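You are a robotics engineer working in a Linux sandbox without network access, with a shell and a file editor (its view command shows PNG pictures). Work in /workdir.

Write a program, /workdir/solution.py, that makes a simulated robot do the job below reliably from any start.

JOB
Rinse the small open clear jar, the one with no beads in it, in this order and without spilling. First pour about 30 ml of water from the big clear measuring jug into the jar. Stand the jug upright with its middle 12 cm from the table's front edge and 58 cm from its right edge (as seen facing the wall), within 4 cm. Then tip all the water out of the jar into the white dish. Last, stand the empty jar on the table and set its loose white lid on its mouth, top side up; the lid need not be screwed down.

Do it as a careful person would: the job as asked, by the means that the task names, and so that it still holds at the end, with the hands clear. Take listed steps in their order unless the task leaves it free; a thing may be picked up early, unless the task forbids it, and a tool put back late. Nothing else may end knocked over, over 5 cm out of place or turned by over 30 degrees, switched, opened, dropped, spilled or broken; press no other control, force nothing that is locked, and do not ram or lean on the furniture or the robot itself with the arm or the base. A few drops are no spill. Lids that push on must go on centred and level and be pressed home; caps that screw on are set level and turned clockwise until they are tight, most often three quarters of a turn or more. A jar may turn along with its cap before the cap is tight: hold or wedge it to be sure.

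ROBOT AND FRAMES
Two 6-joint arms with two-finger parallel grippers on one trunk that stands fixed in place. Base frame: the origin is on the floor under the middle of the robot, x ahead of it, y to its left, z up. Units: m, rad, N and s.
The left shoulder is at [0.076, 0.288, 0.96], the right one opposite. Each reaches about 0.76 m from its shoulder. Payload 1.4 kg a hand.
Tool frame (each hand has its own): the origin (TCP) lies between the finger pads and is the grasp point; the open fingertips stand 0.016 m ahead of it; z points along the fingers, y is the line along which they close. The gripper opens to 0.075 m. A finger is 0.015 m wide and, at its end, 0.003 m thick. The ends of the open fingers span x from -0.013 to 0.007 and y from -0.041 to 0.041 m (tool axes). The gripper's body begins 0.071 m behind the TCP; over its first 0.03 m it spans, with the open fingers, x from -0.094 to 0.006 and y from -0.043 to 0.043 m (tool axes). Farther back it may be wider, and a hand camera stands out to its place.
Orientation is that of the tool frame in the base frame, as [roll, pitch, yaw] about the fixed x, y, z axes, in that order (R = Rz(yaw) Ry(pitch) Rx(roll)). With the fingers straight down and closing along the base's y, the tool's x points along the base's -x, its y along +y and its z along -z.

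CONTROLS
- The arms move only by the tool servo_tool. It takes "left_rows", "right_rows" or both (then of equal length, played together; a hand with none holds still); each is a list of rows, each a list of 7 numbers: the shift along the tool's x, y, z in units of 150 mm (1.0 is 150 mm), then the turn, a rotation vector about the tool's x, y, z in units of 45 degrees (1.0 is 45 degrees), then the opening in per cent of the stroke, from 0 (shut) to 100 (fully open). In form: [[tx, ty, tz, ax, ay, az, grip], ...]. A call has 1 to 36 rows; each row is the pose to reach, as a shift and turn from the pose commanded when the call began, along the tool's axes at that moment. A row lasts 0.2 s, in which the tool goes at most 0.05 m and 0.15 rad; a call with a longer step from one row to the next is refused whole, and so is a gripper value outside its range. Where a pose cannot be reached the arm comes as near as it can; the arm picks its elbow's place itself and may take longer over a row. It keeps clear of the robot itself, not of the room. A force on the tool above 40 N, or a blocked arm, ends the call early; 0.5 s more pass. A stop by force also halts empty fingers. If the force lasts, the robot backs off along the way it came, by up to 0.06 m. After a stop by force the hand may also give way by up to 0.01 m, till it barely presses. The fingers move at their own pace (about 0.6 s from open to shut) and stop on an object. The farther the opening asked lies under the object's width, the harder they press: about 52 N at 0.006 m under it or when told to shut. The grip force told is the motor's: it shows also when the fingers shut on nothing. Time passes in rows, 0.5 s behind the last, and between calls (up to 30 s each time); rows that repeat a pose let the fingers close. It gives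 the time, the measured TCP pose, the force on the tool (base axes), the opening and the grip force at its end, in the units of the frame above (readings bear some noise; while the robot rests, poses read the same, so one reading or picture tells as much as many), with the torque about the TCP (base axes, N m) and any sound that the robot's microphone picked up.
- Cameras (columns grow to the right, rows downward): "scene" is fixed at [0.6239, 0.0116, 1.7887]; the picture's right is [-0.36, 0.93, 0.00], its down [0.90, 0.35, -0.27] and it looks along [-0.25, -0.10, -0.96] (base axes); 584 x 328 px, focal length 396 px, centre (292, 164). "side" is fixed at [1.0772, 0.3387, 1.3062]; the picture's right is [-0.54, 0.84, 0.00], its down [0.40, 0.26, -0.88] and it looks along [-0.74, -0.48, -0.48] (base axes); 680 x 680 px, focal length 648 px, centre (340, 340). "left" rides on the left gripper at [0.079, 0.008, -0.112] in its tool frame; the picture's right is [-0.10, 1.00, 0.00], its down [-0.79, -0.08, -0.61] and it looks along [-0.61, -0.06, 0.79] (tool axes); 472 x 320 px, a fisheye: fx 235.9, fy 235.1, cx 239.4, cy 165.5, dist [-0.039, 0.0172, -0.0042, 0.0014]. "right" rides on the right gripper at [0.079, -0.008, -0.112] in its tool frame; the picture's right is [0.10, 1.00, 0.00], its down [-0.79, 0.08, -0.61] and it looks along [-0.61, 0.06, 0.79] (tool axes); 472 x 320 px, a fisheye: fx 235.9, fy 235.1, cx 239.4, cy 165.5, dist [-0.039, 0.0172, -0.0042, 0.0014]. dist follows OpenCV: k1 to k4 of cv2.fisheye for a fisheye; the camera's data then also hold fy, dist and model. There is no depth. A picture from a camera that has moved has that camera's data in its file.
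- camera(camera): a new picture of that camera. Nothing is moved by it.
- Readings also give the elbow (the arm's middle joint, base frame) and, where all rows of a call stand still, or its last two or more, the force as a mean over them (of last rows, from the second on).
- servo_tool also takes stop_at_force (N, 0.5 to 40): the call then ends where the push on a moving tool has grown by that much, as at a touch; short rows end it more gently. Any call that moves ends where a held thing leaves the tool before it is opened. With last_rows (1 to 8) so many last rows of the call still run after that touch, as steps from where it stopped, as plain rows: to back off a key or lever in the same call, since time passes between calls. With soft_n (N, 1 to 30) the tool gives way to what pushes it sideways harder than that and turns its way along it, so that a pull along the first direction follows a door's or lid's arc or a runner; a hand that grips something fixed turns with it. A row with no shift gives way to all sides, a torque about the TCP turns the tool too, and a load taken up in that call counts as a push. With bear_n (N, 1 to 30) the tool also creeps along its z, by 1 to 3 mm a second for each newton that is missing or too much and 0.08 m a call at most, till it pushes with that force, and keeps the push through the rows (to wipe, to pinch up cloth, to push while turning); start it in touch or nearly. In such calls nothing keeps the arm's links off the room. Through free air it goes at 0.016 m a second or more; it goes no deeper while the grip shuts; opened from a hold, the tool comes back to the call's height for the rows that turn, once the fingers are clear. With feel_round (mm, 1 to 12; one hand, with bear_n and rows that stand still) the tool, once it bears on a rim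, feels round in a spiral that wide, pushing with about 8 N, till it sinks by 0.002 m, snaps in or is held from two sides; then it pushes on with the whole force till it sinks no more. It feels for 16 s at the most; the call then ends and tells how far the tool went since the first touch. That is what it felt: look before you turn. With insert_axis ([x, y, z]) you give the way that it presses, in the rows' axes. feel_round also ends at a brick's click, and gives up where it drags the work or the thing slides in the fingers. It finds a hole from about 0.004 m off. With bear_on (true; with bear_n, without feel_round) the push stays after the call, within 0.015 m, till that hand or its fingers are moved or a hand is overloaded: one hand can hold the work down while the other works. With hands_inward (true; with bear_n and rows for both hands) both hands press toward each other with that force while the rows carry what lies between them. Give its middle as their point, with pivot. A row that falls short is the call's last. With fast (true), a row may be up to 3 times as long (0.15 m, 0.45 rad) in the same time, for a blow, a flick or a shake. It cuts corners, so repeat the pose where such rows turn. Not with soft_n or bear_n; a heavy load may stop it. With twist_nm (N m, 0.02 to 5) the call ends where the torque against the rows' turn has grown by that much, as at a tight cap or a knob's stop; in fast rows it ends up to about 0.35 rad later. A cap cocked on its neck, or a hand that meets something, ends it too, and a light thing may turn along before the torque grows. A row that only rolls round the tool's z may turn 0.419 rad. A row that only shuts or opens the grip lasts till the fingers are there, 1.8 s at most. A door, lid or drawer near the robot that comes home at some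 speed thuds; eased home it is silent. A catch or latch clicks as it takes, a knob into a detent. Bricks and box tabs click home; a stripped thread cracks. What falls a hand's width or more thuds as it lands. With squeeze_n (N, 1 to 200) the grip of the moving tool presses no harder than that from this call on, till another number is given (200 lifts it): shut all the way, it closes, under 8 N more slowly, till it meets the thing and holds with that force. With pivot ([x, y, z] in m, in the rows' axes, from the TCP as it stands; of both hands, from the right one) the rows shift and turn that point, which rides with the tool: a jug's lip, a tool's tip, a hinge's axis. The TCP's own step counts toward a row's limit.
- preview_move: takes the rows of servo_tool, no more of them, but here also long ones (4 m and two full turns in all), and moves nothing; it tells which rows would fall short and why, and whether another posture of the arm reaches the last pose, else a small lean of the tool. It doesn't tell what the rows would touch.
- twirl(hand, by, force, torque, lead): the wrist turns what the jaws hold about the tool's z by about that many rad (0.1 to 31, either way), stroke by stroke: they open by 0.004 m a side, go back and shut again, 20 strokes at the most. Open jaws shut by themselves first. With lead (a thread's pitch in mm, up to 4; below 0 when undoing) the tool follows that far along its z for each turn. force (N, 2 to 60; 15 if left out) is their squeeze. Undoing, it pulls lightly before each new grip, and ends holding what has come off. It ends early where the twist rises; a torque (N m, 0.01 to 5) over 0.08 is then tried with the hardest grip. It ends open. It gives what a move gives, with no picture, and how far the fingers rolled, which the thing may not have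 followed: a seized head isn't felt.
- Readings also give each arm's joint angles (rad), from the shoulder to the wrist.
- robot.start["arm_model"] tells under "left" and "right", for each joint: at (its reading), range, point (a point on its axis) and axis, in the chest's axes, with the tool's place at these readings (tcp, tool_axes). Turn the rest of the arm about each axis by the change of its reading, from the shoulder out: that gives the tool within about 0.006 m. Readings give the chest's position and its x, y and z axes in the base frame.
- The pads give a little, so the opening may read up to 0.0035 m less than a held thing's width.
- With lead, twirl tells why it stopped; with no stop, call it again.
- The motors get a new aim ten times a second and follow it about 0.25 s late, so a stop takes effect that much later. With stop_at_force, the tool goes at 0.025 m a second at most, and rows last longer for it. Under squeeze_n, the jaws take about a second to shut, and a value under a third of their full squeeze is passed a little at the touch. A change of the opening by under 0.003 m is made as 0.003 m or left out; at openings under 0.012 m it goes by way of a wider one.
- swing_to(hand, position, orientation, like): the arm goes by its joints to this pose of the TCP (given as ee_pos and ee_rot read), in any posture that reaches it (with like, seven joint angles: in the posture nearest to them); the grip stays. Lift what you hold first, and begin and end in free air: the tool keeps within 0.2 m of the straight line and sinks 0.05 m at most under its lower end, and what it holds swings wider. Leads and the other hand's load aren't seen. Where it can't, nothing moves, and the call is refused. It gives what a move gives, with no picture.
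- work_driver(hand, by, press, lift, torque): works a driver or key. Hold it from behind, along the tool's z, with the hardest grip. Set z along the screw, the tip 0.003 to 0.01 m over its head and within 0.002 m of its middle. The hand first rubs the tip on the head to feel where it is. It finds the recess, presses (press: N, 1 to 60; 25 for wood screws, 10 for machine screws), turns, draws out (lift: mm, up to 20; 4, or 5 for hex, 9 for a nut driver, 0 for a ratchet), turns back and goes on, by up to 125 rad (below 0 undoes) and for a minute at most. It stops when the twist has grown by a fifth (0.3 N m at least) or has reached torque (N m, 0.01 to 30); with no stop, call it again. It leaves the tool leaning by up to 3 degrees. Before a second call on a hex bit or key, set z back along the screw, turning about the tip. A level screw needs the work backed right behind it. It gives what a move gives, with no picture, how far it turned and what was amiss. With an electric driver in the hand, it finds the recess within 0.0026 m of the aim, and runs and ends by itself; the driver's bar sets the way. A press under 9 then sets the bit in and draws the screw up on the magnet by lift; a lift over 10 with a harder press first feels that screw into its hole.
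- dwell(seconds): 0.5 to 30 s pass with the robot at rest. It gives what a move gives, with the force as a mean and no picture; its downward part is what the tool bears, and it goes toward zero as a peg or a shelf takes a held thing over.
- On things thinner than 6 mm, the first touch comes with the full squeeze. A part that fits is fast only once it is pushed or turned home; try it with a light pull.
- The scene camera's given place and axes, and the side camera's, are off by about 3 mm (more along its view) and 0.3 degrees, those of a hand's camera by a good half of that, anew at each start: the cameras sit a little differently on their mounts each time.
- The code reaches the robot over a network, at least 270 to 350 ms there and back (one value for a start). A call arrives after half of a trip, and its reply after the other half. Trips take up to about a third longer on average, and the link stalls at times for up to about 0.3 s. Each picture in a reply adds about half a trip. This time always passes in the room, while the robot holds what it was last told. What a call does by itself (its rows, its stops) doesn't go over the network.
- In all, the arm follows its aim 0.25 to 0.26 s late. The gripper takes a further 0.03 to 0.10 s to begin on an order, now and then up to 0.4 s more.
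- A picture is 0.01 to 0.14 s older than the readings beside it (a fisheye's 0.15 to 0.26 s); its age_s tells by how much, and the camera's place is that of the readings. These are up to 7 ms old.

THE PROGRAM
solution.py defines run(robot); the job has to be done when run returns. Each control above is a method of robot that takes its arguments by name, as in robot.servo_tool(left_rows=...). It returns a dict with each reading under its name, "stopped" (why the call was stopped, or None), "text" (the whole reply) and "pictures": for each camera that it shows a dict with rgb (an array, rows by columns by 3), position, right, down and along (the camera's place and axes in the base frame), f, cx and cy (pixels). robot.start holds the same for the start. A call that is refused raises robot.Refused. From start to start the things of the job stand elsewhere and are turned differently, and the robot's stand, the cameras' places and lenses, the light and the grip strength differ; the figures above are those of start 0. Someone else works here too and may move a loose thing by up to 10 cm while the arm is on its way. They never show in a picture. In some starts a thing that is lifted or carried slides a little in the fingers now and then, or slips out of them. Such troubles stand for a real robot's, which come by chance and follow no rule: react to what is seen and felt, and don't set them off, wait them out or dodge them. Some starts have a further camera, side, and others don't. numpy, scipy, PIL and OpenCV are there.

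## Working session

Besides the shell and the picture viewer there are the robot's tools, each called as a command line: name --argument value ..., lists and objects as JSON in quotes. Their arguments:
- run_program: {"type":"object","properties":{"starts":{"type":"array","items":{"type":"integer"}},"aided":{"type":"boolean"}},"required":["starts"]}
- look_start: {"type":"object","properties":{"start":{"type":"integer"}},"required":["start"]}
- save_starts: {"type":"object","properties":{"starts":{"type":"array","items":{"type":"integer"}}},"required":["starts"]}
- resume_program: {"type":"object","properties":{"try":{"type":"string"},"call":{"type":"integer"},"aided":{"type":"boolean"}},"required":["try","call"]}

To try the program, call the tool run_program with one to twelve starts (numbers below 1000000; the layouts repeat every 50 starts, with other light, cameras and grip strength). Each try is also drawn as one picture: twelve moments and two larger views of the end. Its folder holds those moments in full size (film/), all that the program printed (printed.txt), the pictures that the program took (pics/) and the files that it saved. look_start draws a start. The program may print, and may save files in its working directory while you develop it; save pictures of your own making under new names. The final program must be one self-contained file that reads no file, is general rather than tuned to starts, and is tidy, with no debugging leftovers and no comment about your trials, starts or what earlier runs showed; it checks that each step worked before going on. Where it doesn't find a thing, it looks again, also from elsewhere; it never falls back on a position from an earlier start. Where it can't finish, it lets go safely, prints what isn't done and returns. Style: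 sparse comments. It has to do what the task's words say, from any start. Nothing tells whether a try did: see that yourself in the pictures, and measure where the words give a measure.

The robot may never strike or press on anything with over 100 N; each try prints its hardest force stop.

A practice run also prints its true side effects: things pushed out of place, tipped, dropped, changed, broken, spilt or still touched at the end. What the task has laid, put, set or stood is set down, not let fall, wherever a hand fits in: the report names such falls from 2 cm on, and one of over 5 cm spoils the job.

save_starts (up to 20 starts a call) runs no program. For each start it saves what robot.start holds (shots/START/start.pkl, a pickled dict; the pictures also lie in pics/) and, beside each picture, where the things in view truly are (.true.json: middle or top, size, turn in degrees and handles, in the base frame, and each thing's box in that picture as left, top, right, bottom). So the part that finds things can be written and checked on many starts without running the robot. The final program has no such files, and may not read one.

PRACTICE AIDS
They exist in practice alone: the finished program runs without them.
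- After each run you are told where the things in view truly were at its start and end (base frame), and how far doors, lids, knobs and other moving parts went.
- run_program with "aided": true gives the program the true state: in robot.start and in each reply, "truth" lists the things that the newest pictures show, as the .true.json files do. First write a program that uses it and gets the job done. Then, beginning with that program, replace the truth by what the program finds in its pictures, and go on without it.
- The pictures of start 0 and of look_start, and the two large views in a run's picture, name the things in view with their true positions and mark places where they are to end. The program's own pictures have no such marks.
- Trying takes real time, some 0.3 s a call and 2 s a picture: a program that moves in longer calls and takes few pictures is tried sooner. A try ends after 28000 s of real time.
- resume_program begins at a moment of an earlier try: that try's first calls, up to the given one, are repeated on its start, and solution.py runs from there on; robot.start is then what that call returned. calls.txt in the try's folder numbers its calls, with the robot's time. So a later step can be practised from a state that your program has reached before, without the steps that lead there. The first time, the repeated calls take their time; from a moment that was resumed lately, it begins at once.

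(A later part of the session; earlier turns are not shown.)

View /workdir/dev/m1.png

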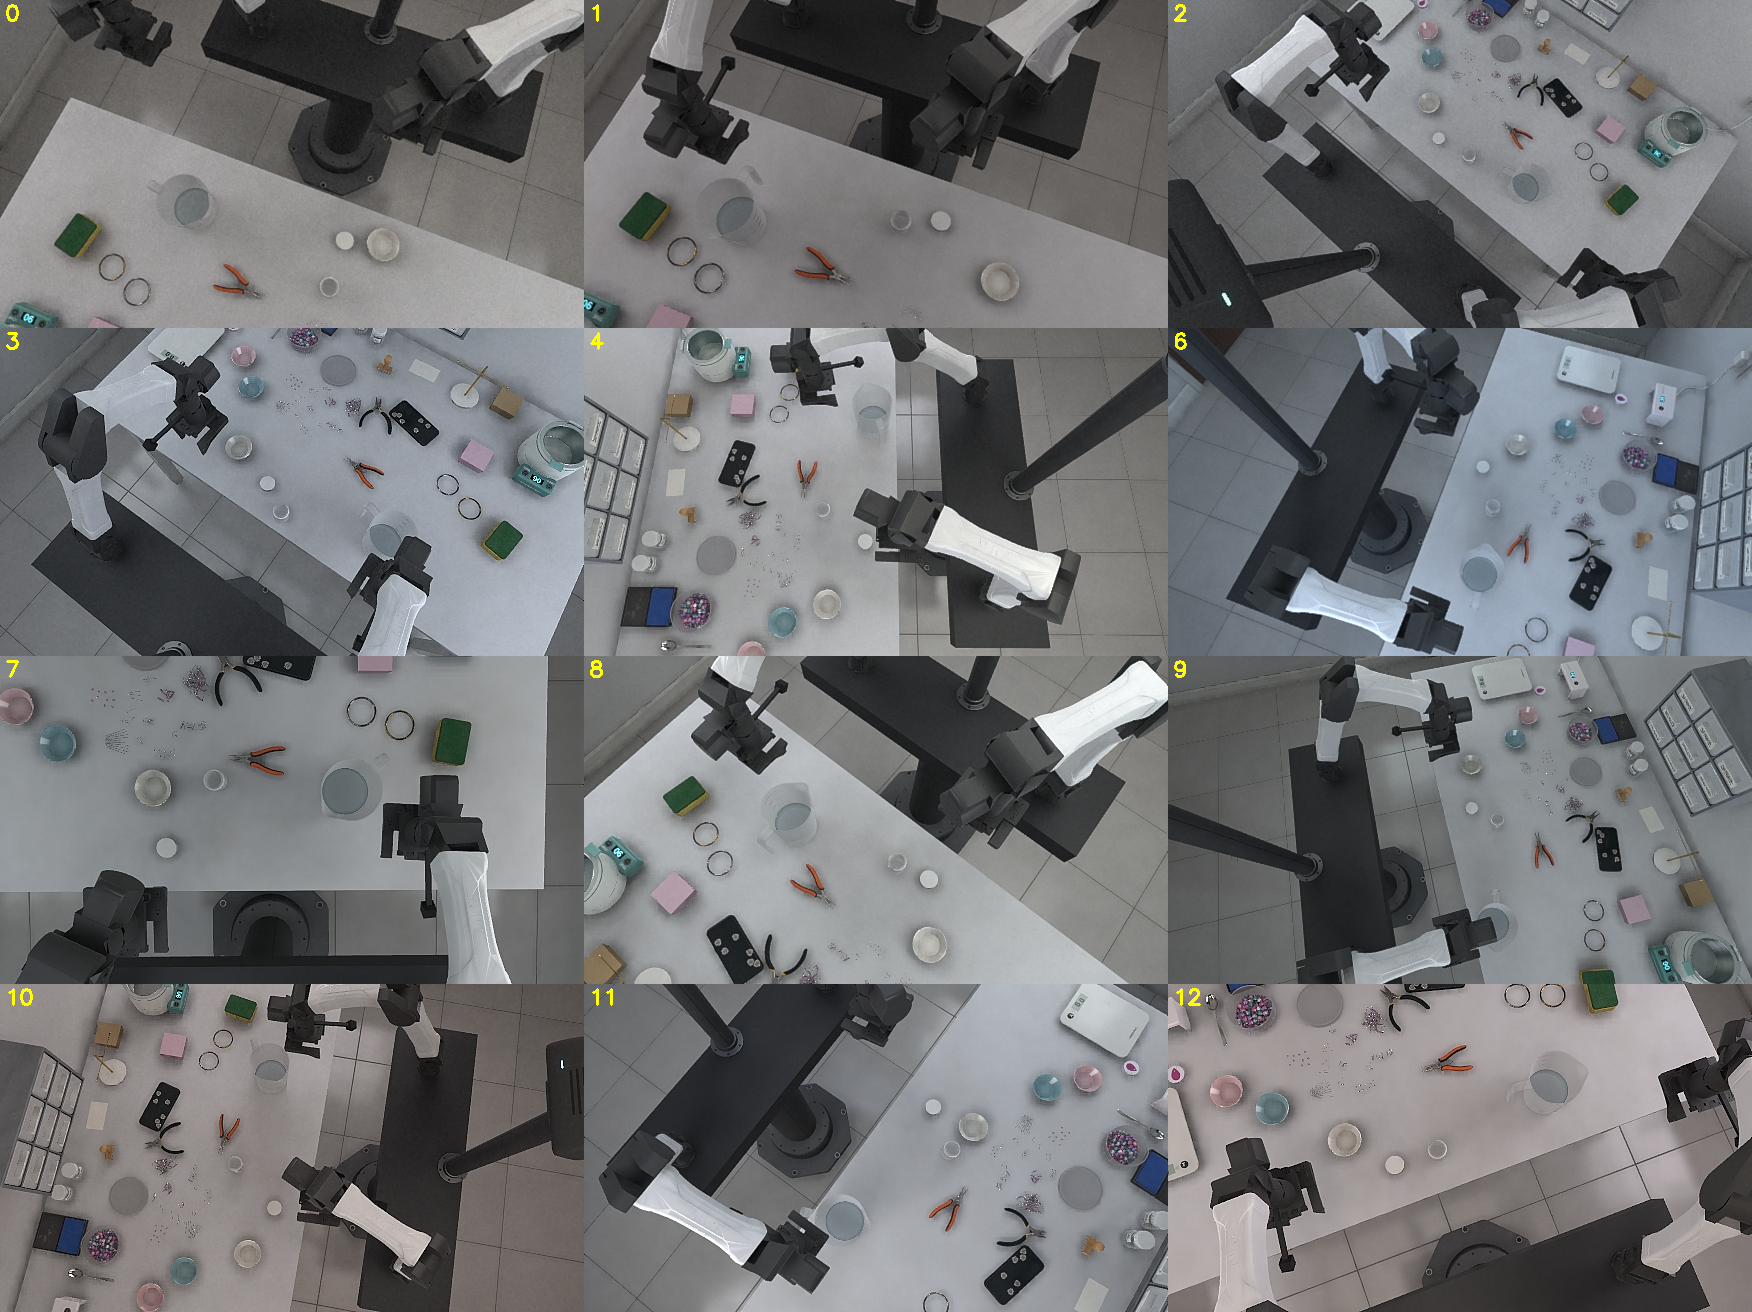

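View /workdir/dev/m.png

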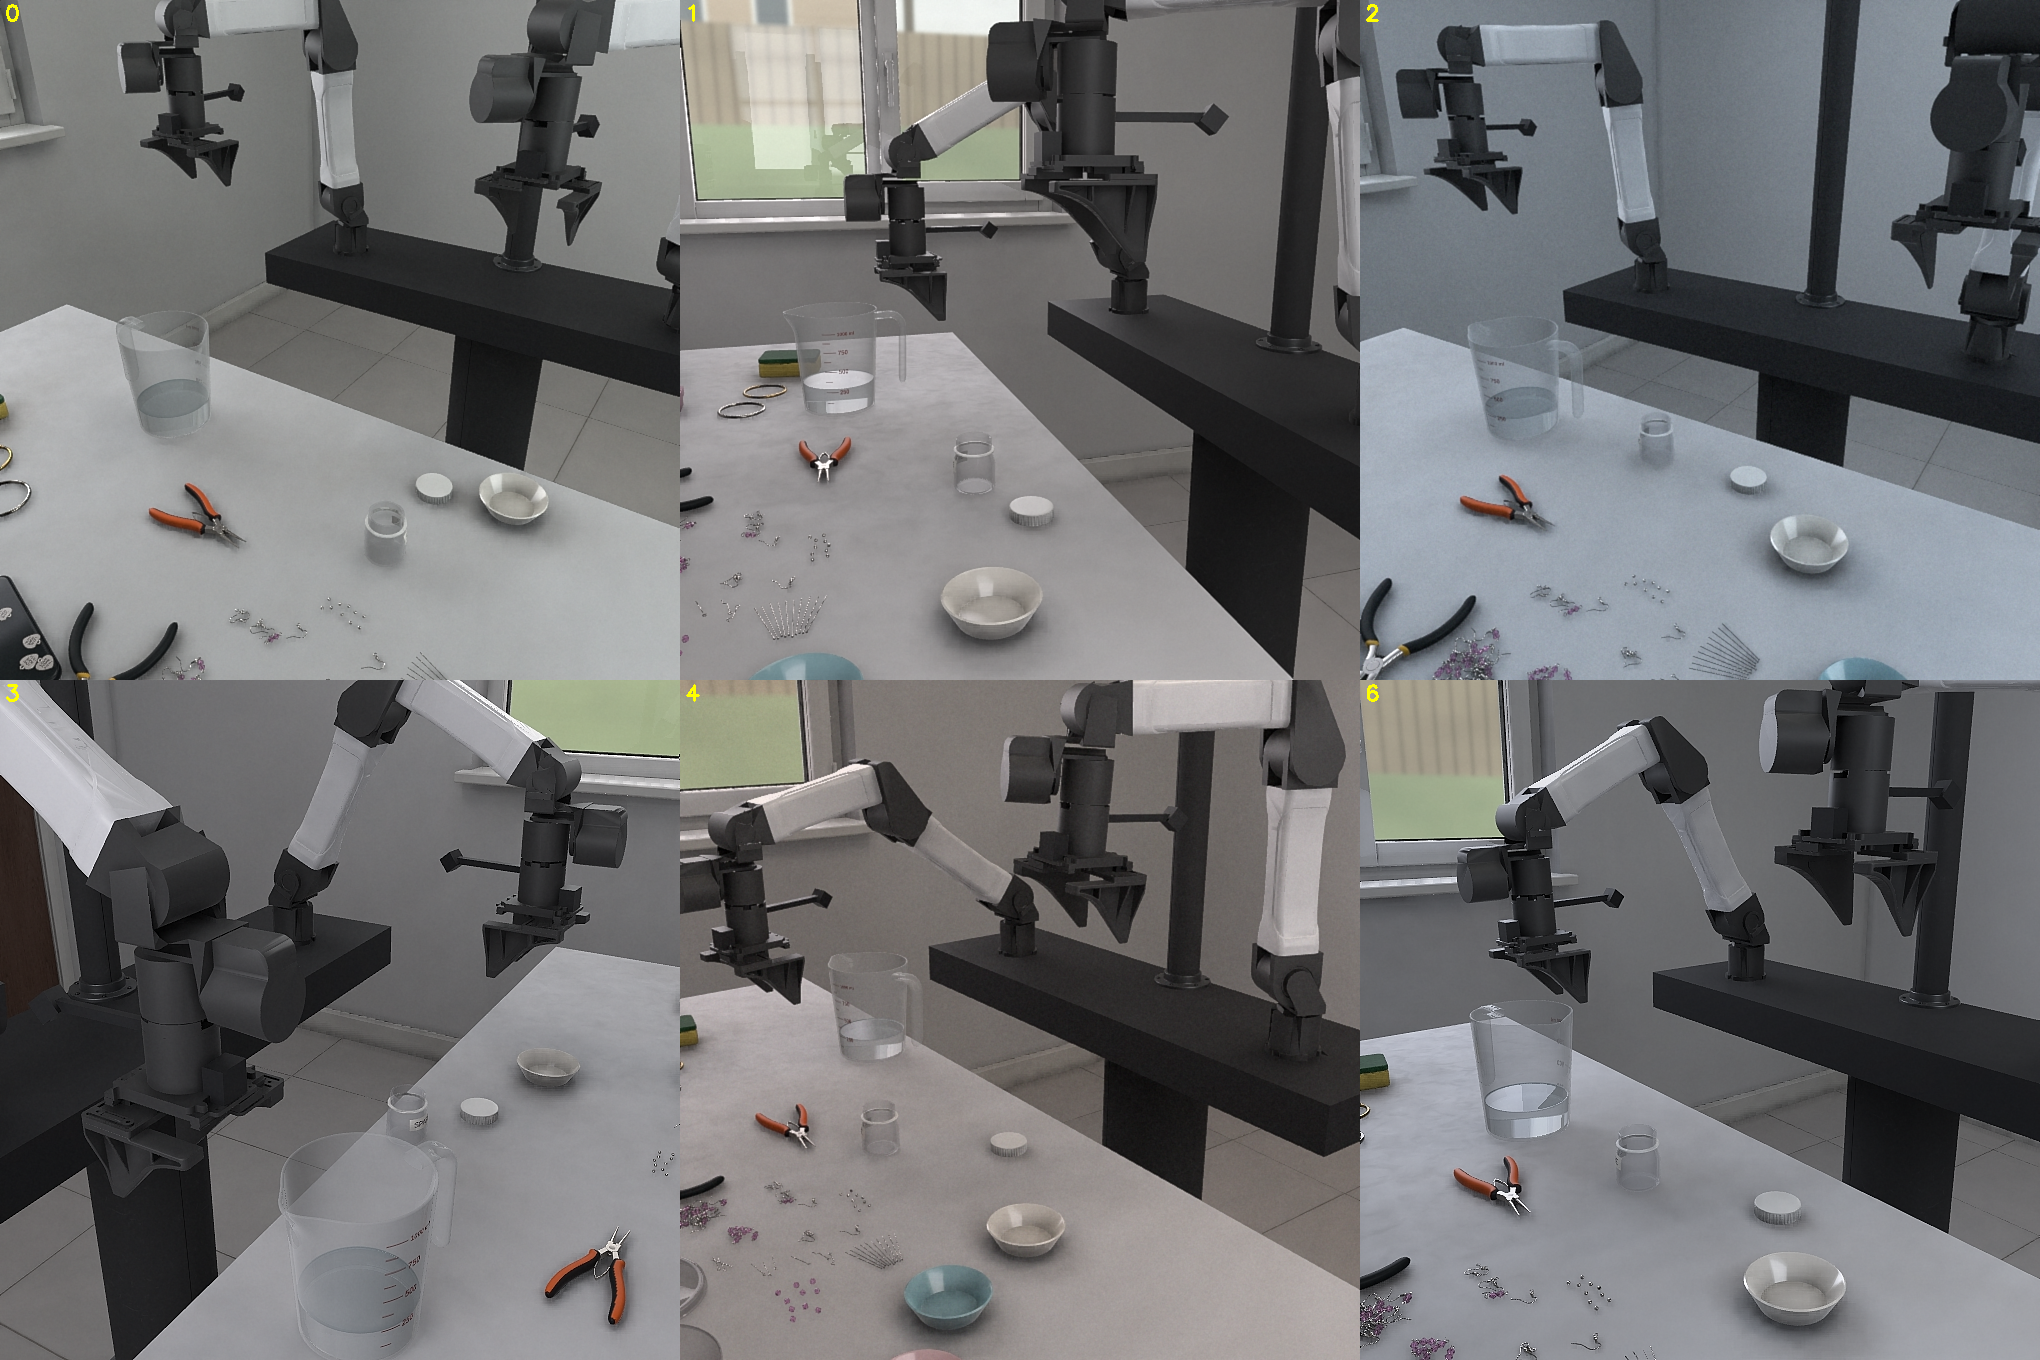

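```bash
cd /workdir; cat > dev/crop.py <<'E'
import pickle,sys,numpy as np,cv2,json
cam=sys.argv[1]; name=sys.argv[2]; nc=int(sys.argv[3]); sz=int(sys.argv[4]); ss=[int(x) for x in sys.argv[5:]]
ims=[]
for s in ss:
    d=pickle.load(open(f'shots/{s}/start.pkl','rb'))
    im=d['pictures'][cam]['rgb'][:,:,::-1].copy()
    t=[t for t in json.load(open(f'shots/{s}/pics/000_{cam}.true.json'))['things'] if t['name']==name]
    if not t: continue
    l,tp,r,b=t[0]['box']; c=((l+r)/2,(tp+b)/2); h=max(r-l,b-tp)*0.6
    k=sz/(2*h)
    M=np.array([[k,0,sz/2-k*c[0]],[0,k,sz/2-k*c[1]]])
    im=cv2.warpAffine(im,M,(sz,sz),flags=cv2.INTER_CUBIC)
    cv2.putText(im,str(s),(5,20),0,0.7,(0,255,255),2)
    ims.append(im)
while len(ims)%nc: ims.append(ims[0]*0)
cv2.imwrite('dev/m.png',np.vstack([np.hstack(ims[i:i+nc]) for i in range(0,len(ims),nc)]))
E
python3 dev/crop.py side "water jug" 4 400 1 2 3 8 14 15 20 21; cp dev/m.png dev/m1.png;  python3 dev/crop.py side "spare bead jar" 6 260 0 1 2 3 4 6 7 8 9 10 11 12
python3 - <<'E'
import pickle,os,numpy as np
for s in range(0,50,2):
    d=pickle.load(open(f'/workdir/shots/{s}/start.pkl','rb'))
    p=d['pictures']
    print(s,np.round(p['side']['position'],2),np.round(p['side']['along'],2),p['side']['f'],'|',np.round(p['scene']['position'],2),p['scene']['f'],'|',p['left']['f'],p['right']['f'],np.round(d['left_ee_pos'],2),np.round(d['right_ee_pos'],2))
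E
```

```text
0 [1.08 0.34 1.31] [-0.74 -0.48 -0.48] 648.1 | [0.62 0.01 1.79] 395.7 | 235.9 235.9 [0.24 0.12 1.03] [ 0.27 -0.46  1.03]
2 [0.99 0.41 1.22] [-0.78 -0.5  -0.37] 638.2 | [ 0.19 -0.18  1.8 ] 299.7 | 235.9 235.9 [0.31 0.3  1.03] [ 0.25 -0.48  1.03]
4 [1.   1.   1.29] [-0.56 -0.76 -0.33] 934.1 | [0.36 0.29 1.8 ] 336.2 | 235.9 235.9 [0.28 0.18 1.03] [ 0.5  -0.3   0.87]
6 [0.93 0.7  1.14] [-0.59 -0.76 -0.26] 780.9 | [ 0.52 -0.25  1.75] 316.9 | 235.9 235.9 [0.29 0.17 1.03] [ 0.4  -0.3   0.88]
8 [0.18 1.11 1.35] [ 0.19 -0.9  -0.39] 934.1 | [0.62 0.21 1.74] 394.7 | 235.9 235.9 [0.27 0.2  1.03] [ 0.4  -0.3   0.88]
10 [0.78 0.83 1.09] [-0.43 -0.88 -0.19] 774.1 | [0.38 0.28 2.16] 450.6 | 235.9 235.9 [0.29 0.17 1.03] [ 0.4  -0.3   0.88]
12 [0.85 0.6  1.22] [-0.49 -0.78 -0.39] 802.5 | [0.3  0.   1.85] 450.6 | 235.9 235.9 [0.4  0.3  0.89] [ 0.32 -0.55  0.89]
14 [ 0.89 -0.59  1.3 ] [-0.55  0.7  -0.45] 803.8 | [ 0.3  -0.24  1.78] 367.3 | 235.9 235.9 [0.29 0.17 1.03] [ 0.4  -0.3   0.88]
16 [0.09 1.07 1.14] [ 0.33 -0.93 -0.17] 934.1 | [ 0.26 -0.12  1.75] 371.7 | 235.9 235.9 [0.29 0.16 1.03] [ 0.4  -0.3   0.88]
18 [0.8  0.71 1.12] [-0.42 -0.87 -0.25] 736.1 | [ 0.75 -0.27  1.78] 364.6 | 235.9 235.9 [0.25 0.11 1.03] [ 0.27 -0.45  1.03]
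20 [0.87 0.58 1.14] [-0.68 -0.68 -0.27] 776.2 | [0.42 0.19 1.74] 362.1 | 235.9 235.9 [0.24 0.13 1.03] [ 0.5  -0.3   0.87]
22 [0.9  0.62 1.22] [-0.55 -0.74 -0.4 ] 788.3 | [ 0.59 -0.04  1.83] 450.6 | 235.9 235.9 [0.29 0.17 1.03] [ 0.27 -0.45  1.03]
24 [1.   0.59 1.23] [-0.66 -0.65 -0.37] 694.3 | [ 0.21 -0.    1.82] 381.4 | 235.9 235.9 [0.31 0.3  1.03] [ 0.26 -0.47  1.03]
26 [0.08 1.1  1.3 ] [ 0.31 -0.89 -0.32] 934.1 | [0.35 0.2  1.81] 338.8 | 235.9 235.9 [0.25 0.12 1.03] [ 0.4  -0.3   0.88]
28 [ 0.82 -0.72  1.15] [-0.53  0.81 -0.25] 899.0 | [ 0.35 -0.07  1.77] 408.6 | 235.9 235.9 [0.28 0.18 1.03] [ 0.4  -0.3   0.88]
30 [ 0.73 -0.69  1.29] [-0.47  0.78 -0.42] 746.0 | [0.54 0.04 1.79] 433.5 | 235.9 235.9 [0.24 0.13 1.03] [ 0.31 -0.3   0.88]
32 [0.7  1.08 1.33] [-0.24 -0.91 -0.34] 934.1 | [0.46 0.16 1.8 ] 416.6 | 235.9 235.9 [0.4  0.3  0.88] [ 0.4  -0.3   0.88]
34 [ 0.75 -0.81  1.29] [-0.45  0.8  -0.41] 862.8 | [ 0.38 -0.33  1.79] 330.2 | 235.9 235.9 [0.24 0.12 1.03] [ 0.27 -0.47  1.03]
36 [0.98 0.7  1.13] [-0.64 -0.74 -0.23] 671.7 | [0.33 0.13 1.83] 329.8 | 235.9 235.9 [0.24 0.12 1.03] [ 0.4  -0.3   0.88]
38 [ 1.05 -0.69  1.18] [-0.74  0.61 -0.28] 658.6 | [ 0.69 -0.04  1.82] 406.5 | 235.9 235.9 [0.24 0.12 1.03] [ 0.26 -0.47  1.03]
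40 [ 0.75 -0.67  1.3 ] [-0.36  0.82 -0.44] 826.7 | [0.57 0.17 1.77] 342.5 | 235.9 235.9 [0.29 0.17 1.03] [ 0.4  -0.3   0.88]
42 [ 1.07 -0.51  1.3 ] [-0.66  0.6  -0.45] 699.4 | [ 0.23 -0.03  1.77] 450.6 | 235.9 235.9 [0.27 0.19 1.03] [ 0.4  -0.3   0.89]
44 [0.96 0.59 1.14] [-0.66 -0.71 -0.25] 685.2 | [ 0.31 -0.19  1.77] 333.0 | 235.9 235.9 [0.28 0.18 1.03] [ 0.4  -0.3   0.88]
46 [ 0.96 -0.55  1.24] [-0.72  0.59 -0.36] 787.2 | [0.53 0.16 1.76] 341.4 | 235.9 235.9 [0.28 0.18 1.03] [ 0.3  -0.3   0.88]
48 [0.55 0.79 1.21] [-0.15 -0.93 -0.34] 800.1 | [ 0.2  -0.02  1.84] 359.2 | 235.9 235.9 [0.3  0.3  1.03] [ 0.24 -0.48  1.03]
```

View /workdir/dev/m1.png

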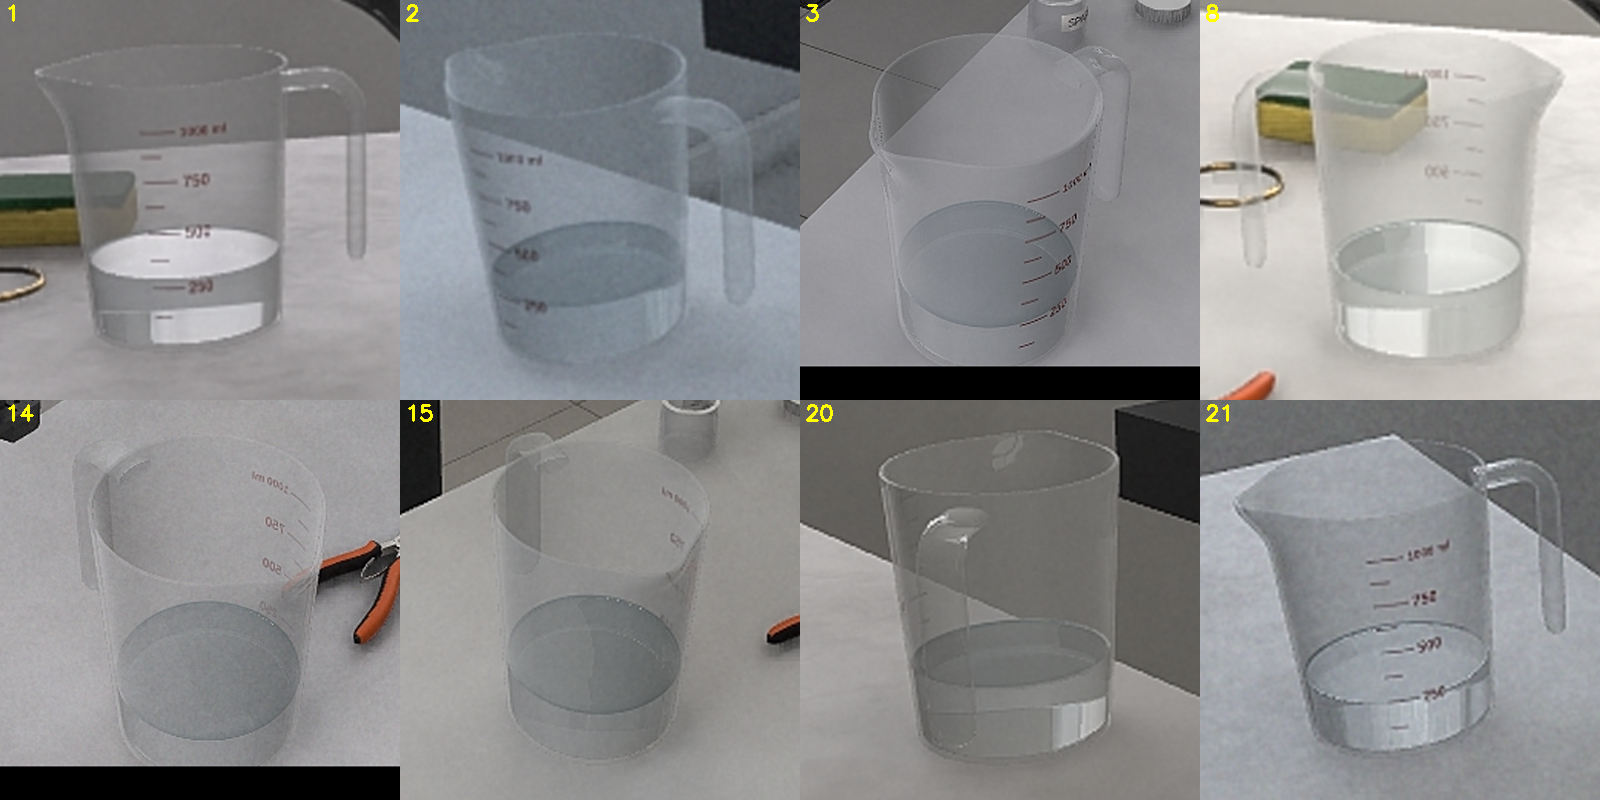

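View /workdir/dev/m.png

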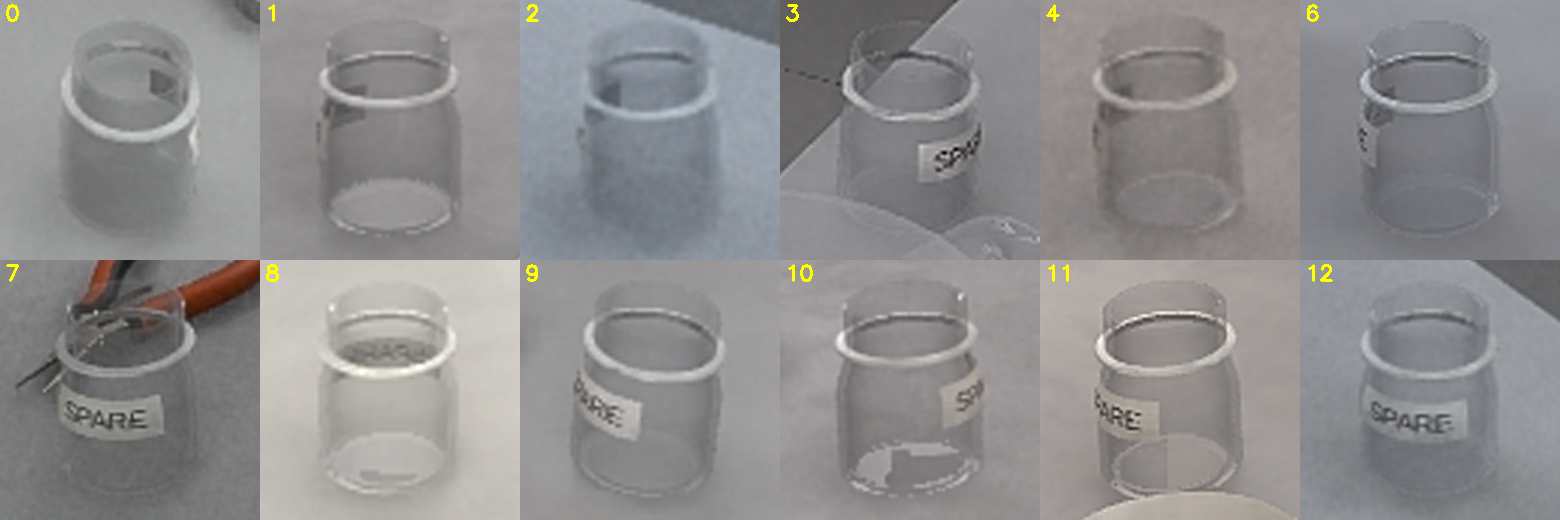

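```bash
cd /workdir; cat > dev/kin.py <<'E'
import numpy as np
from scipy.spatial.transform import Rotation as Rot
JI=[0,1,3,4,5,6]
def rotvec(v):
    v=np.asarray(v,float); a=np.linalg.norm(v)
    if a<1e-12: return np.eye(3)
    k=v/a; K=np.array([[0,-k[2],k[1]],[k[2],0,-k[0]],[-k[1],k[0],0]])
    return np.eye(3)+np.sin(a)*K+(1-np.cos(a))*K@K
class Kin:
    def __init__(s,start,side):
        m=start['arm_model'][side]; c=np.array(start['chest position']); A=np.array(start['chest axes']).T
        s.q0=np.array(m['at'])[JI]; s.rng=np.array(m['range'])[JI]
        s.P=np.array(m['point'])[JI]@A.T+c; s.W=np.array(m['axis'])[JI]@A.T
        s.W/=np.linalg.norm(s.W,axis=1)[:,None]
        s.p=A@np.array(m['tcp'])+c; s.R=Rot.from_matrix(A@np.array(m['tool_axes']).T).as_matrix()
    def fk(s,q,full=False):
        R=np.eye(3); t=np.zeros(3); P=[];W=[]
        for i in range(6):
            P.append(R@s.P[i]+t); W.append(R@s.W[i])
            Ri=rotvec(s.W[i]*(q[i]-s.q0[i])); t=t+R@(s.P[i]-Ri@s.P[i]); R=R@Ri
        if full: return R@s.p+t,R@s.R,np.array(P),np.array(W)
        return R@s.p+t,R@s.R
    def ik(s,p,R,q,it=40,margin=0.0):
        q=np.array(q,float)
        for _ in range(it):
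            pc,Rc,P,W=s.fk(q,True)
            e=np.r_[p-pc,0.15*Rot.from_matrix(R@Rc.T).as_rotvec()]
            if np.linalg.norm(e)<2e-4: break
            J=np.vstack([np.cross(W,pc-P).T,0.15*W.T])
            dq=np.linalg.solve(J.T@J+1e-4*np.eye(6),J.T@e)
            dq*=min(1,0.4/np.abs(dq).max())
            q=np.clip(q+dq,s.rng[:,0]+margin,s.rng[:,1]-margin)
        return q,np.linalg.norm(e)
E
python3 - <<'E'
import sys; sys.path.insert(0,'/workdir/dev')
import pickle,numpy as np
from kin import *
np.set_printoptions(precision=4,suppress=True)
d0=pickle.load(open('/workdir/shots/0/start.pkl','rb'))
for side in('left','right'):
    K=Kin(d0,side)
    for s in (1,4,12,32):
        d=pickle.load(open(f'/workdir/shots/{s}/start.pkl','rb'))
        p,R=K.fk(np.array(d[side+'_joint angles'])[JI])
        print(side,s,p-d[side+'_ee_pos'],Rot.from_matrix(R@Rot.from_euler('xyz',d[side+'_ee_rot']).as_matrix().T).as_rotvec())
    p,R,P,W=K.fk([0,0,np.pi/2,np.pi/2,np.pi/2,0],True); print(p,R,P,W,sep='\n')
E
```

```text
left 1 [-0.0002 -0.0002  0.0001] [-0.0006  0.001  -0.0007]
left 4 [ 0.0001 -0.0004 -0.0003] [-0.0017 -0.0008  0.0004]
left 12 [-0.0002  0.0002 -0.0001] [-0.0004 -0.0004  0.0023]
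left 32 [ 0.     -0.0003 -0.0004] [0.0006 0.0006 0.0003]
[0.281  0.2999 1.0436]
[[-1.      0.0003 -0.0002]
 [ 0.0003  1.     -0.0001]
 [ 0.0002 -0.0001 -1.    ]]
[[0.0601 0.3    0.919 ]
 [0.0801 0.2999 0.9599]
 [0.0801 0.2999 1.2239]
 [0.3251 0.2999 1.2839]
 [0.3645 0.2999 1.2099]
 [0.325  0.3    1.1746]]
[[ 0.      0.     -1.    ]
 [ 0.0001  1.      0.    ]
 [ 0.0001  1.     -0.    ]
 [ 0.0001  1.     -0.    ]
 [ 1.     -0.0001 -0.0002]
 [ 0.0002  0.0001  1.    ]]
right 1 [ 0.0004 -0.0004 -0.0001] [-0.0005 -0.0008 -0.0008]
right 4 [-0.0005 -0.0003 -0.0004] [-0.0005  0.0022  0.0002]
right 12 [ 0.     -0.0001 -0.0001] [-0.0005 -0.0003  0.0024]
right 32 [ 0.0003 -0.0003  0.    ] [-0.0007 -0.0018 -0.0008]
[ 0.2809 -0.3001  1.0436]
[[-1.      0.0002  0.0002]
 [ 0.0002  1.      0.0001]
 [-0.0002  0.0001 -1.    ]]
[[ 0.0599 -0.3     0.919 ]
 [ 0.08   -0.3     0.9599]
 [ 0.0799 -0.3     1.2239]
 [ 0.3249 -0.3001  1.284 ]
 [ 0.3644 -0.3001  1.2099]
 [ 0.3249 -0.3001  1.1747]]
[[ 0.      0.      1.    ]
 [ 0.0002  1.      0.    ]
 [ 0.0002  1.     -0.    ]
 [ 0.0002  1.     -0.    ]
 [-1.      0.0002 -0.0002]
 [ 0.0002  0.0001 -1.    ]]
```

```bash
cd /workdir; cat > dev/base0.py <<'E'
import pickle, time
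def RZ(a): return rotvec([0,0,a])
def RY(a): return rotvec([0,a,0])
def RX(a): return rotvec([a,0,0])
DOWN=np.diag([-1.,1.,-1.])
LOG=[]
def log(tag,r):
    LOG.append((tag,r)); return r
def dump():
    pickle.dump(LOG,open('log.pkl','wb'))
class Arm:
    def __init__(s,robot,side):
        s.robot=robot; s.side=side; s.K=Kin(robot.start,side); s.read(robot.start)
        s.cp,s.cR=s.p.copy(),s.R.copy(); s.grip=100.
    def read(s,r):
        s.r=r; s.p=np.array(r[s.side+'_ee_pos']); s.R=Rot.from_euler('xyz',r[s.side+'_ee_rot']).as_matrix()
        s.q=np.array(r[s.side+'_joint angles'])[JI]; s.f=np.array(r[s.side+'_force']); s.w=r[s.side+'_gripper_width']
    def play(s,poses,tag='',**kw):
        for i in range(0,len(poses),36):
            rows=[[*(s.cR.T@(p-s.cp)/0.15),*(Rot.from_matrix(s.cR.T@R).as_rotvec()/(np.pi/4)),s.grip] for p,R in poses[i:i+36]]
            t=time.time()
            r=s.robot.servo_tool(**{s.side+'_rows':[[float(x) for x in w] for w in rows]},**kw)
            s.cp,s.cR=poses[i:i+36][-1]; s.read(r); r['cmd']=(s.cp,s.cR); log(tag,r)
        e=Rot.from_matrix(s.R@s.cR.T).as_rotvec()
        print(tag,s.side,'t',r['clock'],'err',np.round((s.p-s.cp)*1e3,1),np.round(np.degrees(e),2),'F',s.f,r[s.side+'_ft_torque'],'w',s.w,r['stopped'],list(r['pictures']))
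        return r
    def move(s,p,R=None,v=0.035,w=0.12,tag='',pivot=None,**kw):
        p=np.array(p,float); R=s.cR if R is None else R
        rv=Rot.from_matrix(s.cR.T@R).as_rotvec()
        n=max(1,int(np.ceil(max(np.linalg.norm(p-s.cp)/v,np.linalg.norm(rv)/w))))
        pv=np.zeros(3) if pivot is None else np.array(pivot)
        a,b=s.cp+s.cR@pv,p+R@pv
        poses=[]
        for t in np.arange(1,n+1)/n:
            Rt=s.cR@rotvec(rv*t); poses.append((a+(b-a)*t-Rt@pv,Rt))
        return s.play(poses,tag,**kw)
    def setgrip(s,g,tag='grip',n=1,**kw):
        s.grip=g; return s.play([(s.cp,s.cR)]*n,tag,**kw)
def shot(robot,cam,tag=''):
    return log('cam '+tag,robot.camera(camera=cam))
def truth(r,name):
    for t in r['truth']:
        if t['name']==name: return t
E
cat > dev/p1.py <<'E'
def run(robot):
    try: main(robot)
    finally: dump()
def main(robot):
    log('start',robot.start)
    print(robot.start['truth'])
    L,R=Arm(robot,'left'),Arm(robot,'right')
    jug=truth(robot.start,'water jug'); jar=truth(robot.start,'spare bead jar')
    c=np.array(jug['centre']); j=np.array(jar['centre'])
    r=R.move(R.cp+[0,0,0.10],tag='up'); print(r['text']); print(r.keys())
    R.move([c[0]-0.12,c[1],0.99],DOWN,tag='look1')
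    r=shot(robot,'right'); print(r['text']); print(r.get('truth'))
    R.move([c[0]-0.06,c[1],0.95],RY(-0.0)@DOWN,tag='look2'); shot(robot,'right')
    R.move([c[0]-0.17,c[1],0.90],RY(-0.4)@DOWN,tag='look3'); shot(robot,'right')
    L.move([j[0]-0.05,j[1],0.92],DOWN,tag='jar1'); shot(robot,'left')
    L.move([j[0]-0.03,j[1],0.85],DOWN,tag='jar2'); shot(robot,'left')
    L.move([j[0]-0.07,j[1],0.82],RY(-0.5)@DOWN,tag='jar3'); shot(robot,'left')
    shot(robot,'side'); shot(robot,'scene')
E
cat dev/kin.py dev/base0.py dev/p1.py > solution.py
```

```text
(no output)
```

run_program --starts '[1]' --aided true

```text
start 1: the program ran to its end; ended at 15 s after 15 calls; force stops 0; side effects: none; picture: runs/004_start1/film.png
truly, at the start (base frame, m): water jug middle [0.547, -0.219, 0.832], turned 180.0 degrees; spare bead jar middle [0.439, 0.116, 0.789], turned 56.0 degrees; work table top [0.7, 0.1, 0.76], turned -90.0 degrees; sorting dish middle [0.484, 0.358, 0.772], turned -95.0 degrees; jar lid middle [0.4, 0.2, 0.766], turned -90.0 degrees; sponge middle [0.63, -0.43, 0.776]; brass bangle middle [0.67, -0.32, 0.762], turned -90.0 degrees; steel bangle middle [0.7, -0.235, 0.762], turned -90.0 degrees; round-nose pliers handle middle [0.582, -0.005, 0.766], turned to -0.0 degrees (shut 0.0, open 15.0); round-nose pliers middle [0.607, -0.001, 0.766], turned -90.0 degrees; gift box lid middle [0.82, -0.26, 0.781], turned -90.0 degrees; gift box middle [0.82, -0.26, 0.773], turned -90.0 degrees; ear hook middle [0.642, 0.255, 0.761], turned -35.0 degrees
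truly, at the end (base frame, m): water jug middle [0.547, -0.219, 0.832], turned 180.0 degrees; spare bead jar middle [0.439, 0.116, 0.789], turned 56.0 degrees; work table top [0.7, 0.1, 0.76], turned -90.0 degrees; sorting dish middle [0.484, 0.358, 0.772], turned -95.0 degrees; jar lid middle [0.4, 0.2, 0.766], turned -90.0 degrees; round-nose pliers handle middle [0.582, -0.005, 0.766], turned to -0.0 degrees (shut 0.0, open 15.0); round-nose pliers middle [0.607, -0.001, 0.766], turned -90.0 degrees; ear hook middle [0.655, 0.176, 0.761], turned -29.0 degrees; ear hook middle [0.67, 0.145, 0.761], turned -92.0 degrees; ear hook middle [0.642, 0.255, 0.761], turned -35.0 degrees; bead link middle [0.672, 0.163, 0.763], turned 66.0 degrees; head pin middle [0.618, 0.314, 0.761], turned 160.0 degrees; head pin middle [0.622, 0.314, 0.761], turned 164.0 degrees; head pin middle [0.626, 0.313, 0.761], turned 169.0 degrees; head pin middle [0.631, 0.314, 0.761], turned 174.0 degrees; head pin middle [0.635, 0.316, 0.761], turned 178.0 degrees
truly, parts that move: round-nose pliers handle turns from 0 (shut) to 15 (open) degrees: -0 at the start, -0 to -0 on the way, -0 at the end
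chest axes', 'truth', 'pictures', 'cmd'])
look1 right t 2.8 err [-0.6 -3.   0.4] [-0.09 -0.57  0.32] F [-3.3 -1.2 -0.4] [0.04, 0.02, 0.07] w 0.075 None []
taken
[{'name': 'water jug', 'centre': [0.547, -0.219, 0.832], 'size': [0.173, 0.12, 0.145], 'yaw': 180.0, 'tilt': 0, 'foot_top_z': [0.76, 0.905], 'handles': [[0.467, -0.218, 0.84]]}, {'name': 'spare bead jar', 'centre': [0.439, 0.116, 0.789], 'size': [0.046, 0.046, 0.058], 'yaw': 56.0, 'tilt': 0, 'foot_top_z': [0.76, 0.818]}, {'name': 'work table', 'top': [0.7, 0.1, 0.76], 'size': [1.44, 0.74], 'yaw': -90.0}, {'name': 'sorting dish', 'centre': [0.484, 0.358, 0.772], 'size': [0.08, 0.078, 0.023], 'yaw': -95.0, 'tilt': 0, 'foot_top_z': [0.76, 0.783]}, {'name': 'jar lid', 'centre': [0.4, 0.2, 0.766], 'size': [0.045, 0.045, 0.012], 'yaw': -90.0, 'tilt': 0, 'foot_top_z': [0.76, 0.772]}, {'name': 'brass bangle', 'centre': [0.67, -0.32, 0.762], 'size': [0.068, 0.068, 0.006], 'yaw': -90.0, 'tilt': 0, 'foot_top_z': [0.759, 0.765]}, {'name': 'round-nose pliers handle', 'centre': [0.582, -0.005, 0.766], 'moves': 'turns', 'axis': [0.0, 0.0, 1.0], 'pivot': [0.597, 0.025, 0.766], 'now': -0.0, 'shut_open': [0.0, 15.0]}, {'name': 'steel bangle', 'centre': [0.7, -0.235, 0.762], 'size': [0.068, 0.068, 0.006], 'yaw': -90.0, 'tilt': 0, 'foot_top_z': [0.759, 0.765]}, {'name': 'round-nose pliers', 'centre': [0.607, -0.001, 0.766], 'size': [0.129, 0.033, 0.012], 'yaw': -90.0, 'tilt': 0, 'foot_top_z': [0.76, 0.772]}, {'name': 'sponge', 'centre': [0.63, -0.43, 0.776], 'corners': [[0.679, -0.408, 0.763], [0.591, -0.393, 0.763], [0.581, -0.452, 0.777], [0.669, -0.467, 0.789]], 'top_z': 0.792}, {'name': 'gift box lid', 'centre': [0.82, -0.26, 0.781], 'size': [0.074, 0.074, 0.012], 'yaw': -90.0, 'tilt': 0, 'foot_top_z': [0.775, 0.787]}, {'name':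 'ear hook', 'centre': [0.642, 0.255, 0.761], 'size': [0.023, 0.017, 0.004], 'yaw': -35.0, 'tilt': 6, 'foot_top_z': [0.758, 0.764]}]
look2 right t 4.5 err [-60.7  -2.6  40.5] [-0.09 -0.57  0.32] F [-4.1 -0.3 -1.4] [0.01, -0.02, 0.05] w 0.075 None []
look3 right t 6.7 err [-58.4  -1.   36.8] [ 0.29 -0.29  0.03] F [4.  3.3 2. ] [-0.08, 0.06, -0.05] w 0.075 None []
jar1 left t 9.1 err [-3.2  1.6  0.6] [ 0.21 -0.23 -0.03] F [-8.4  3.8 -2.1] [0.02, 0.0, 0.03] w 0.075 None []
jar2 left t 11.1 err [ 1.3 -1.9  5.6] [-0.02 -0.69  0.09] F [ 0.2 -0.7  1.9] [0.06, 0.02, 0.03] w 0.075 None []
jar3 left t 13.5 err [-0.7  1.2 -1.9] [-0.03  0.74  0.08] F [ 6.  -5.3 -2.1] [0.02, 0.14, -0.05] w 0.075 None []
```

```bash
cd /workdir; ls -R runs/004_start1 | head -50; cat runs/004_start1/calls.txt; python3 - <<'E'
import pickle
L=pickle.load(open('/workdir/runs/004_start1/log.pkl','rb'))
for t,r in L:
    if t in('look2','look1','up'): print(t,r['text'],r['cmd'],'\n')
E
```

```text
runs/004_start1:
calls.txt
film
film.png
log.pkl
pics
printed.txt
solution.py

runs/004_start1/film:
00_0s.png
01_0s.png
02_7s.png
03_7s.png
04_7s.png
05_14s.png
06_14s.png
07_15s.png
08_15s.png
09_15s.png
10_15s.png
11_15s.png

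runs/004_start1/pics:
000_left.json
000_left.png
000_right.json
000_right.png
000_scene.json
000_scene.png
000_side.json
000_side.png
003_right.json
003_right.png
005_right.json
005_right.png
008_right.json
008_right.png
010_left.json
010_left.png
012_left.json
012_left.png
015_left.json
015_left.png
016_side.json
016_side.png
017_scene.json
017_scene.png
1 1.4 s servo_tool
2 2.8 s servo_tool
3 3.2 s camera
4 4.5 s servo_tool
5 4.8 s camera
6 6.7 s servo_tool
7 7.0 s camera
8 9.1 s servo_tool
9 9.4 s camera
10 11.1 s servo_tool
11 11.5 s camera
12 13.5 s servo_tool
13 13.9 s camera
14 14.4 s camera
15 15.0 s camera
up clock: 1.4
left_ee_pos: [0.291, 0.1658, 1.0315]
left_ee_rot: [3.137, 0.009, -3.142]
left_force: [-0.5, 0.2, -0.9]
left_ft_torque: [0.02, 0.0, -0.02]
left_gripper_width: 0.075
left_finger_force: 0.1
left_joint angles: [0.457, 0.143, 0.0, 1.464, 1.529, 1.58, 0.457]
left_elbow: [0.1119, 0.2741, 1.2208]
right_ee_pos: [0.397, -0.2995, 0.9799]
right_ee_rot: [-3.135, -0.012, -3.131]
right_force: [-2.3, -1.6, -3.0]
right_ft_torque: [0.01, -0.05, 0.02]
right_gripper_width: 0.075
right_finger_force: 0.0
right_joint angles: [0.005, 0.44, 0.0, 1.288, 1.426, 1.578, -0.005]
right_elbow: [0.1929, -0.2989, 1.1991]
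right joints allow a turn about the tool's z of: [2.094, -2.094]
chest position: [0.0001, -0.0, 0.9601]
chest axes: [[1.0, 0.0, 0.0], [0.0, 1.0, 0.0], [0.0, 0.0, 1.0]] (array([ 0.3969, -0.3001,  0.9844]), array([[-9.99963083e-01, -8.59236112e-03,  5.66472811e-05],
       [-8.59254785e-03,  9.99941353e-01, -6.59236246e-03],
       [ 0.00000000e+00, -6.59260583e-03, -9.99978269e-01]])) 

look1 clock: 2.8
left_ee_pos: [0.2911, 0.166, 1.0315]
left_ee_rot: [3.137, 0.009, -3.142]
left_force: [-0.8, -0.3, 0.9]
left_ft_torque: [0.03, -0.02, 0.0]
left_gripper_width: 0.075
left_finger_force: 0.0
left_joint angles: [0.457, 0.143, 0.0, 1.464, 1.529, 1.58, 0.457]
left_elbow: [0.1119, 0.2741, 1.2208]
right_ee_pos: [0.4264, -0.222, 0.9904]
right_ee_rot: [-3.14, 0.01, -3.136]
right_force: [-3.3, -1.2, -0.4]
right_ft_torque: [0.04, 0.02, 0.07]
right_gripper_width: 0.075
right_finger_force: 0.0
right_joint angles: [0.19, 0.6, 0.0, 1.0, 1.534, 1.574, 0.185]
right_elbow: [0.2259, -0.2678, 1.1781]
right joints allow a turn about the tool's z of: [0.0, 0.0]
chest position: [0.0001, -0.0, 0.9601]
chest axes: [[1.0, 0.0, 0.0], [0.0, 1.0, 0.0], [0.0, 0.0, 1.0]] (array([ 0.427, -0.219,  0.99 ]), array([[-1.00000000e+00, -1.95293146e-18, -3.66581678e-18],
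       [ 1.93946851e-19,  1.00000000e+00,  4.36165787e-20],
       [-3.67202608e-18,  9.59188790e-19, -1.00000000e+00]])) 

look2 clock: 4.5
left_ee_pos: [0.291, 0.1658, 1.0315]
left_ee_rot: [3.137, 0.009, -3.142]
left_force: [-0.8, 0.5, 0.5]
left_ft_torque: [0.02, -0.04, -0.02]
left_gripper_width: 0.075
left_finger_force: 0.1
left_joint angles: [0.457, 0.143, 0.0, 1.464, 1.529, 1.58, 0.457]
left_elbow: [0.1119, 0.2741, 1.2208]
right_ee_pos: [0.4263, -0.2216, 0.9905]
right_ee_rot: [-3.14, 0.01, -3.136]
right_force: [-4.1, -0.3, -1.4]
right_ft_torque: [0.01, -0.02, 0.05]
right_gripper_width: 0.075
right_finger_force: 0.0
right_joint angles: [0.19, 0.599, 0.0, 0.998, 1.534, 1.574, 0.185]
right_elbow: [0.2259, -0.2678, 1.1781]
right hand out of reach, approached as far as the arm can: row 1 (row 1: joint 4 at its end (1 is at the shoulder); short by 0.023 m and 0.0 rad)
right joints allow a turn about the tool's z of: [1.92, -2.269]
chest position: [0.0001, -0.0, 0.9601]
chest axes: [[1.0, 0.0, 0.0], [0.0, 1.0, 0.0], [0.0, 0.0, 1.0]] (array([ 0.487, -0.219,  0.95 ]), array([[-1.00000000e+00, -1.95293146e-18, -3.66581678e-18],
       [ 1.93946851e-19,  1.00000000e+00,  4.36165787e-20],
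       [-3.67202608e-18,  9.59188790e-19, -1.00000000e+00]])) 
```

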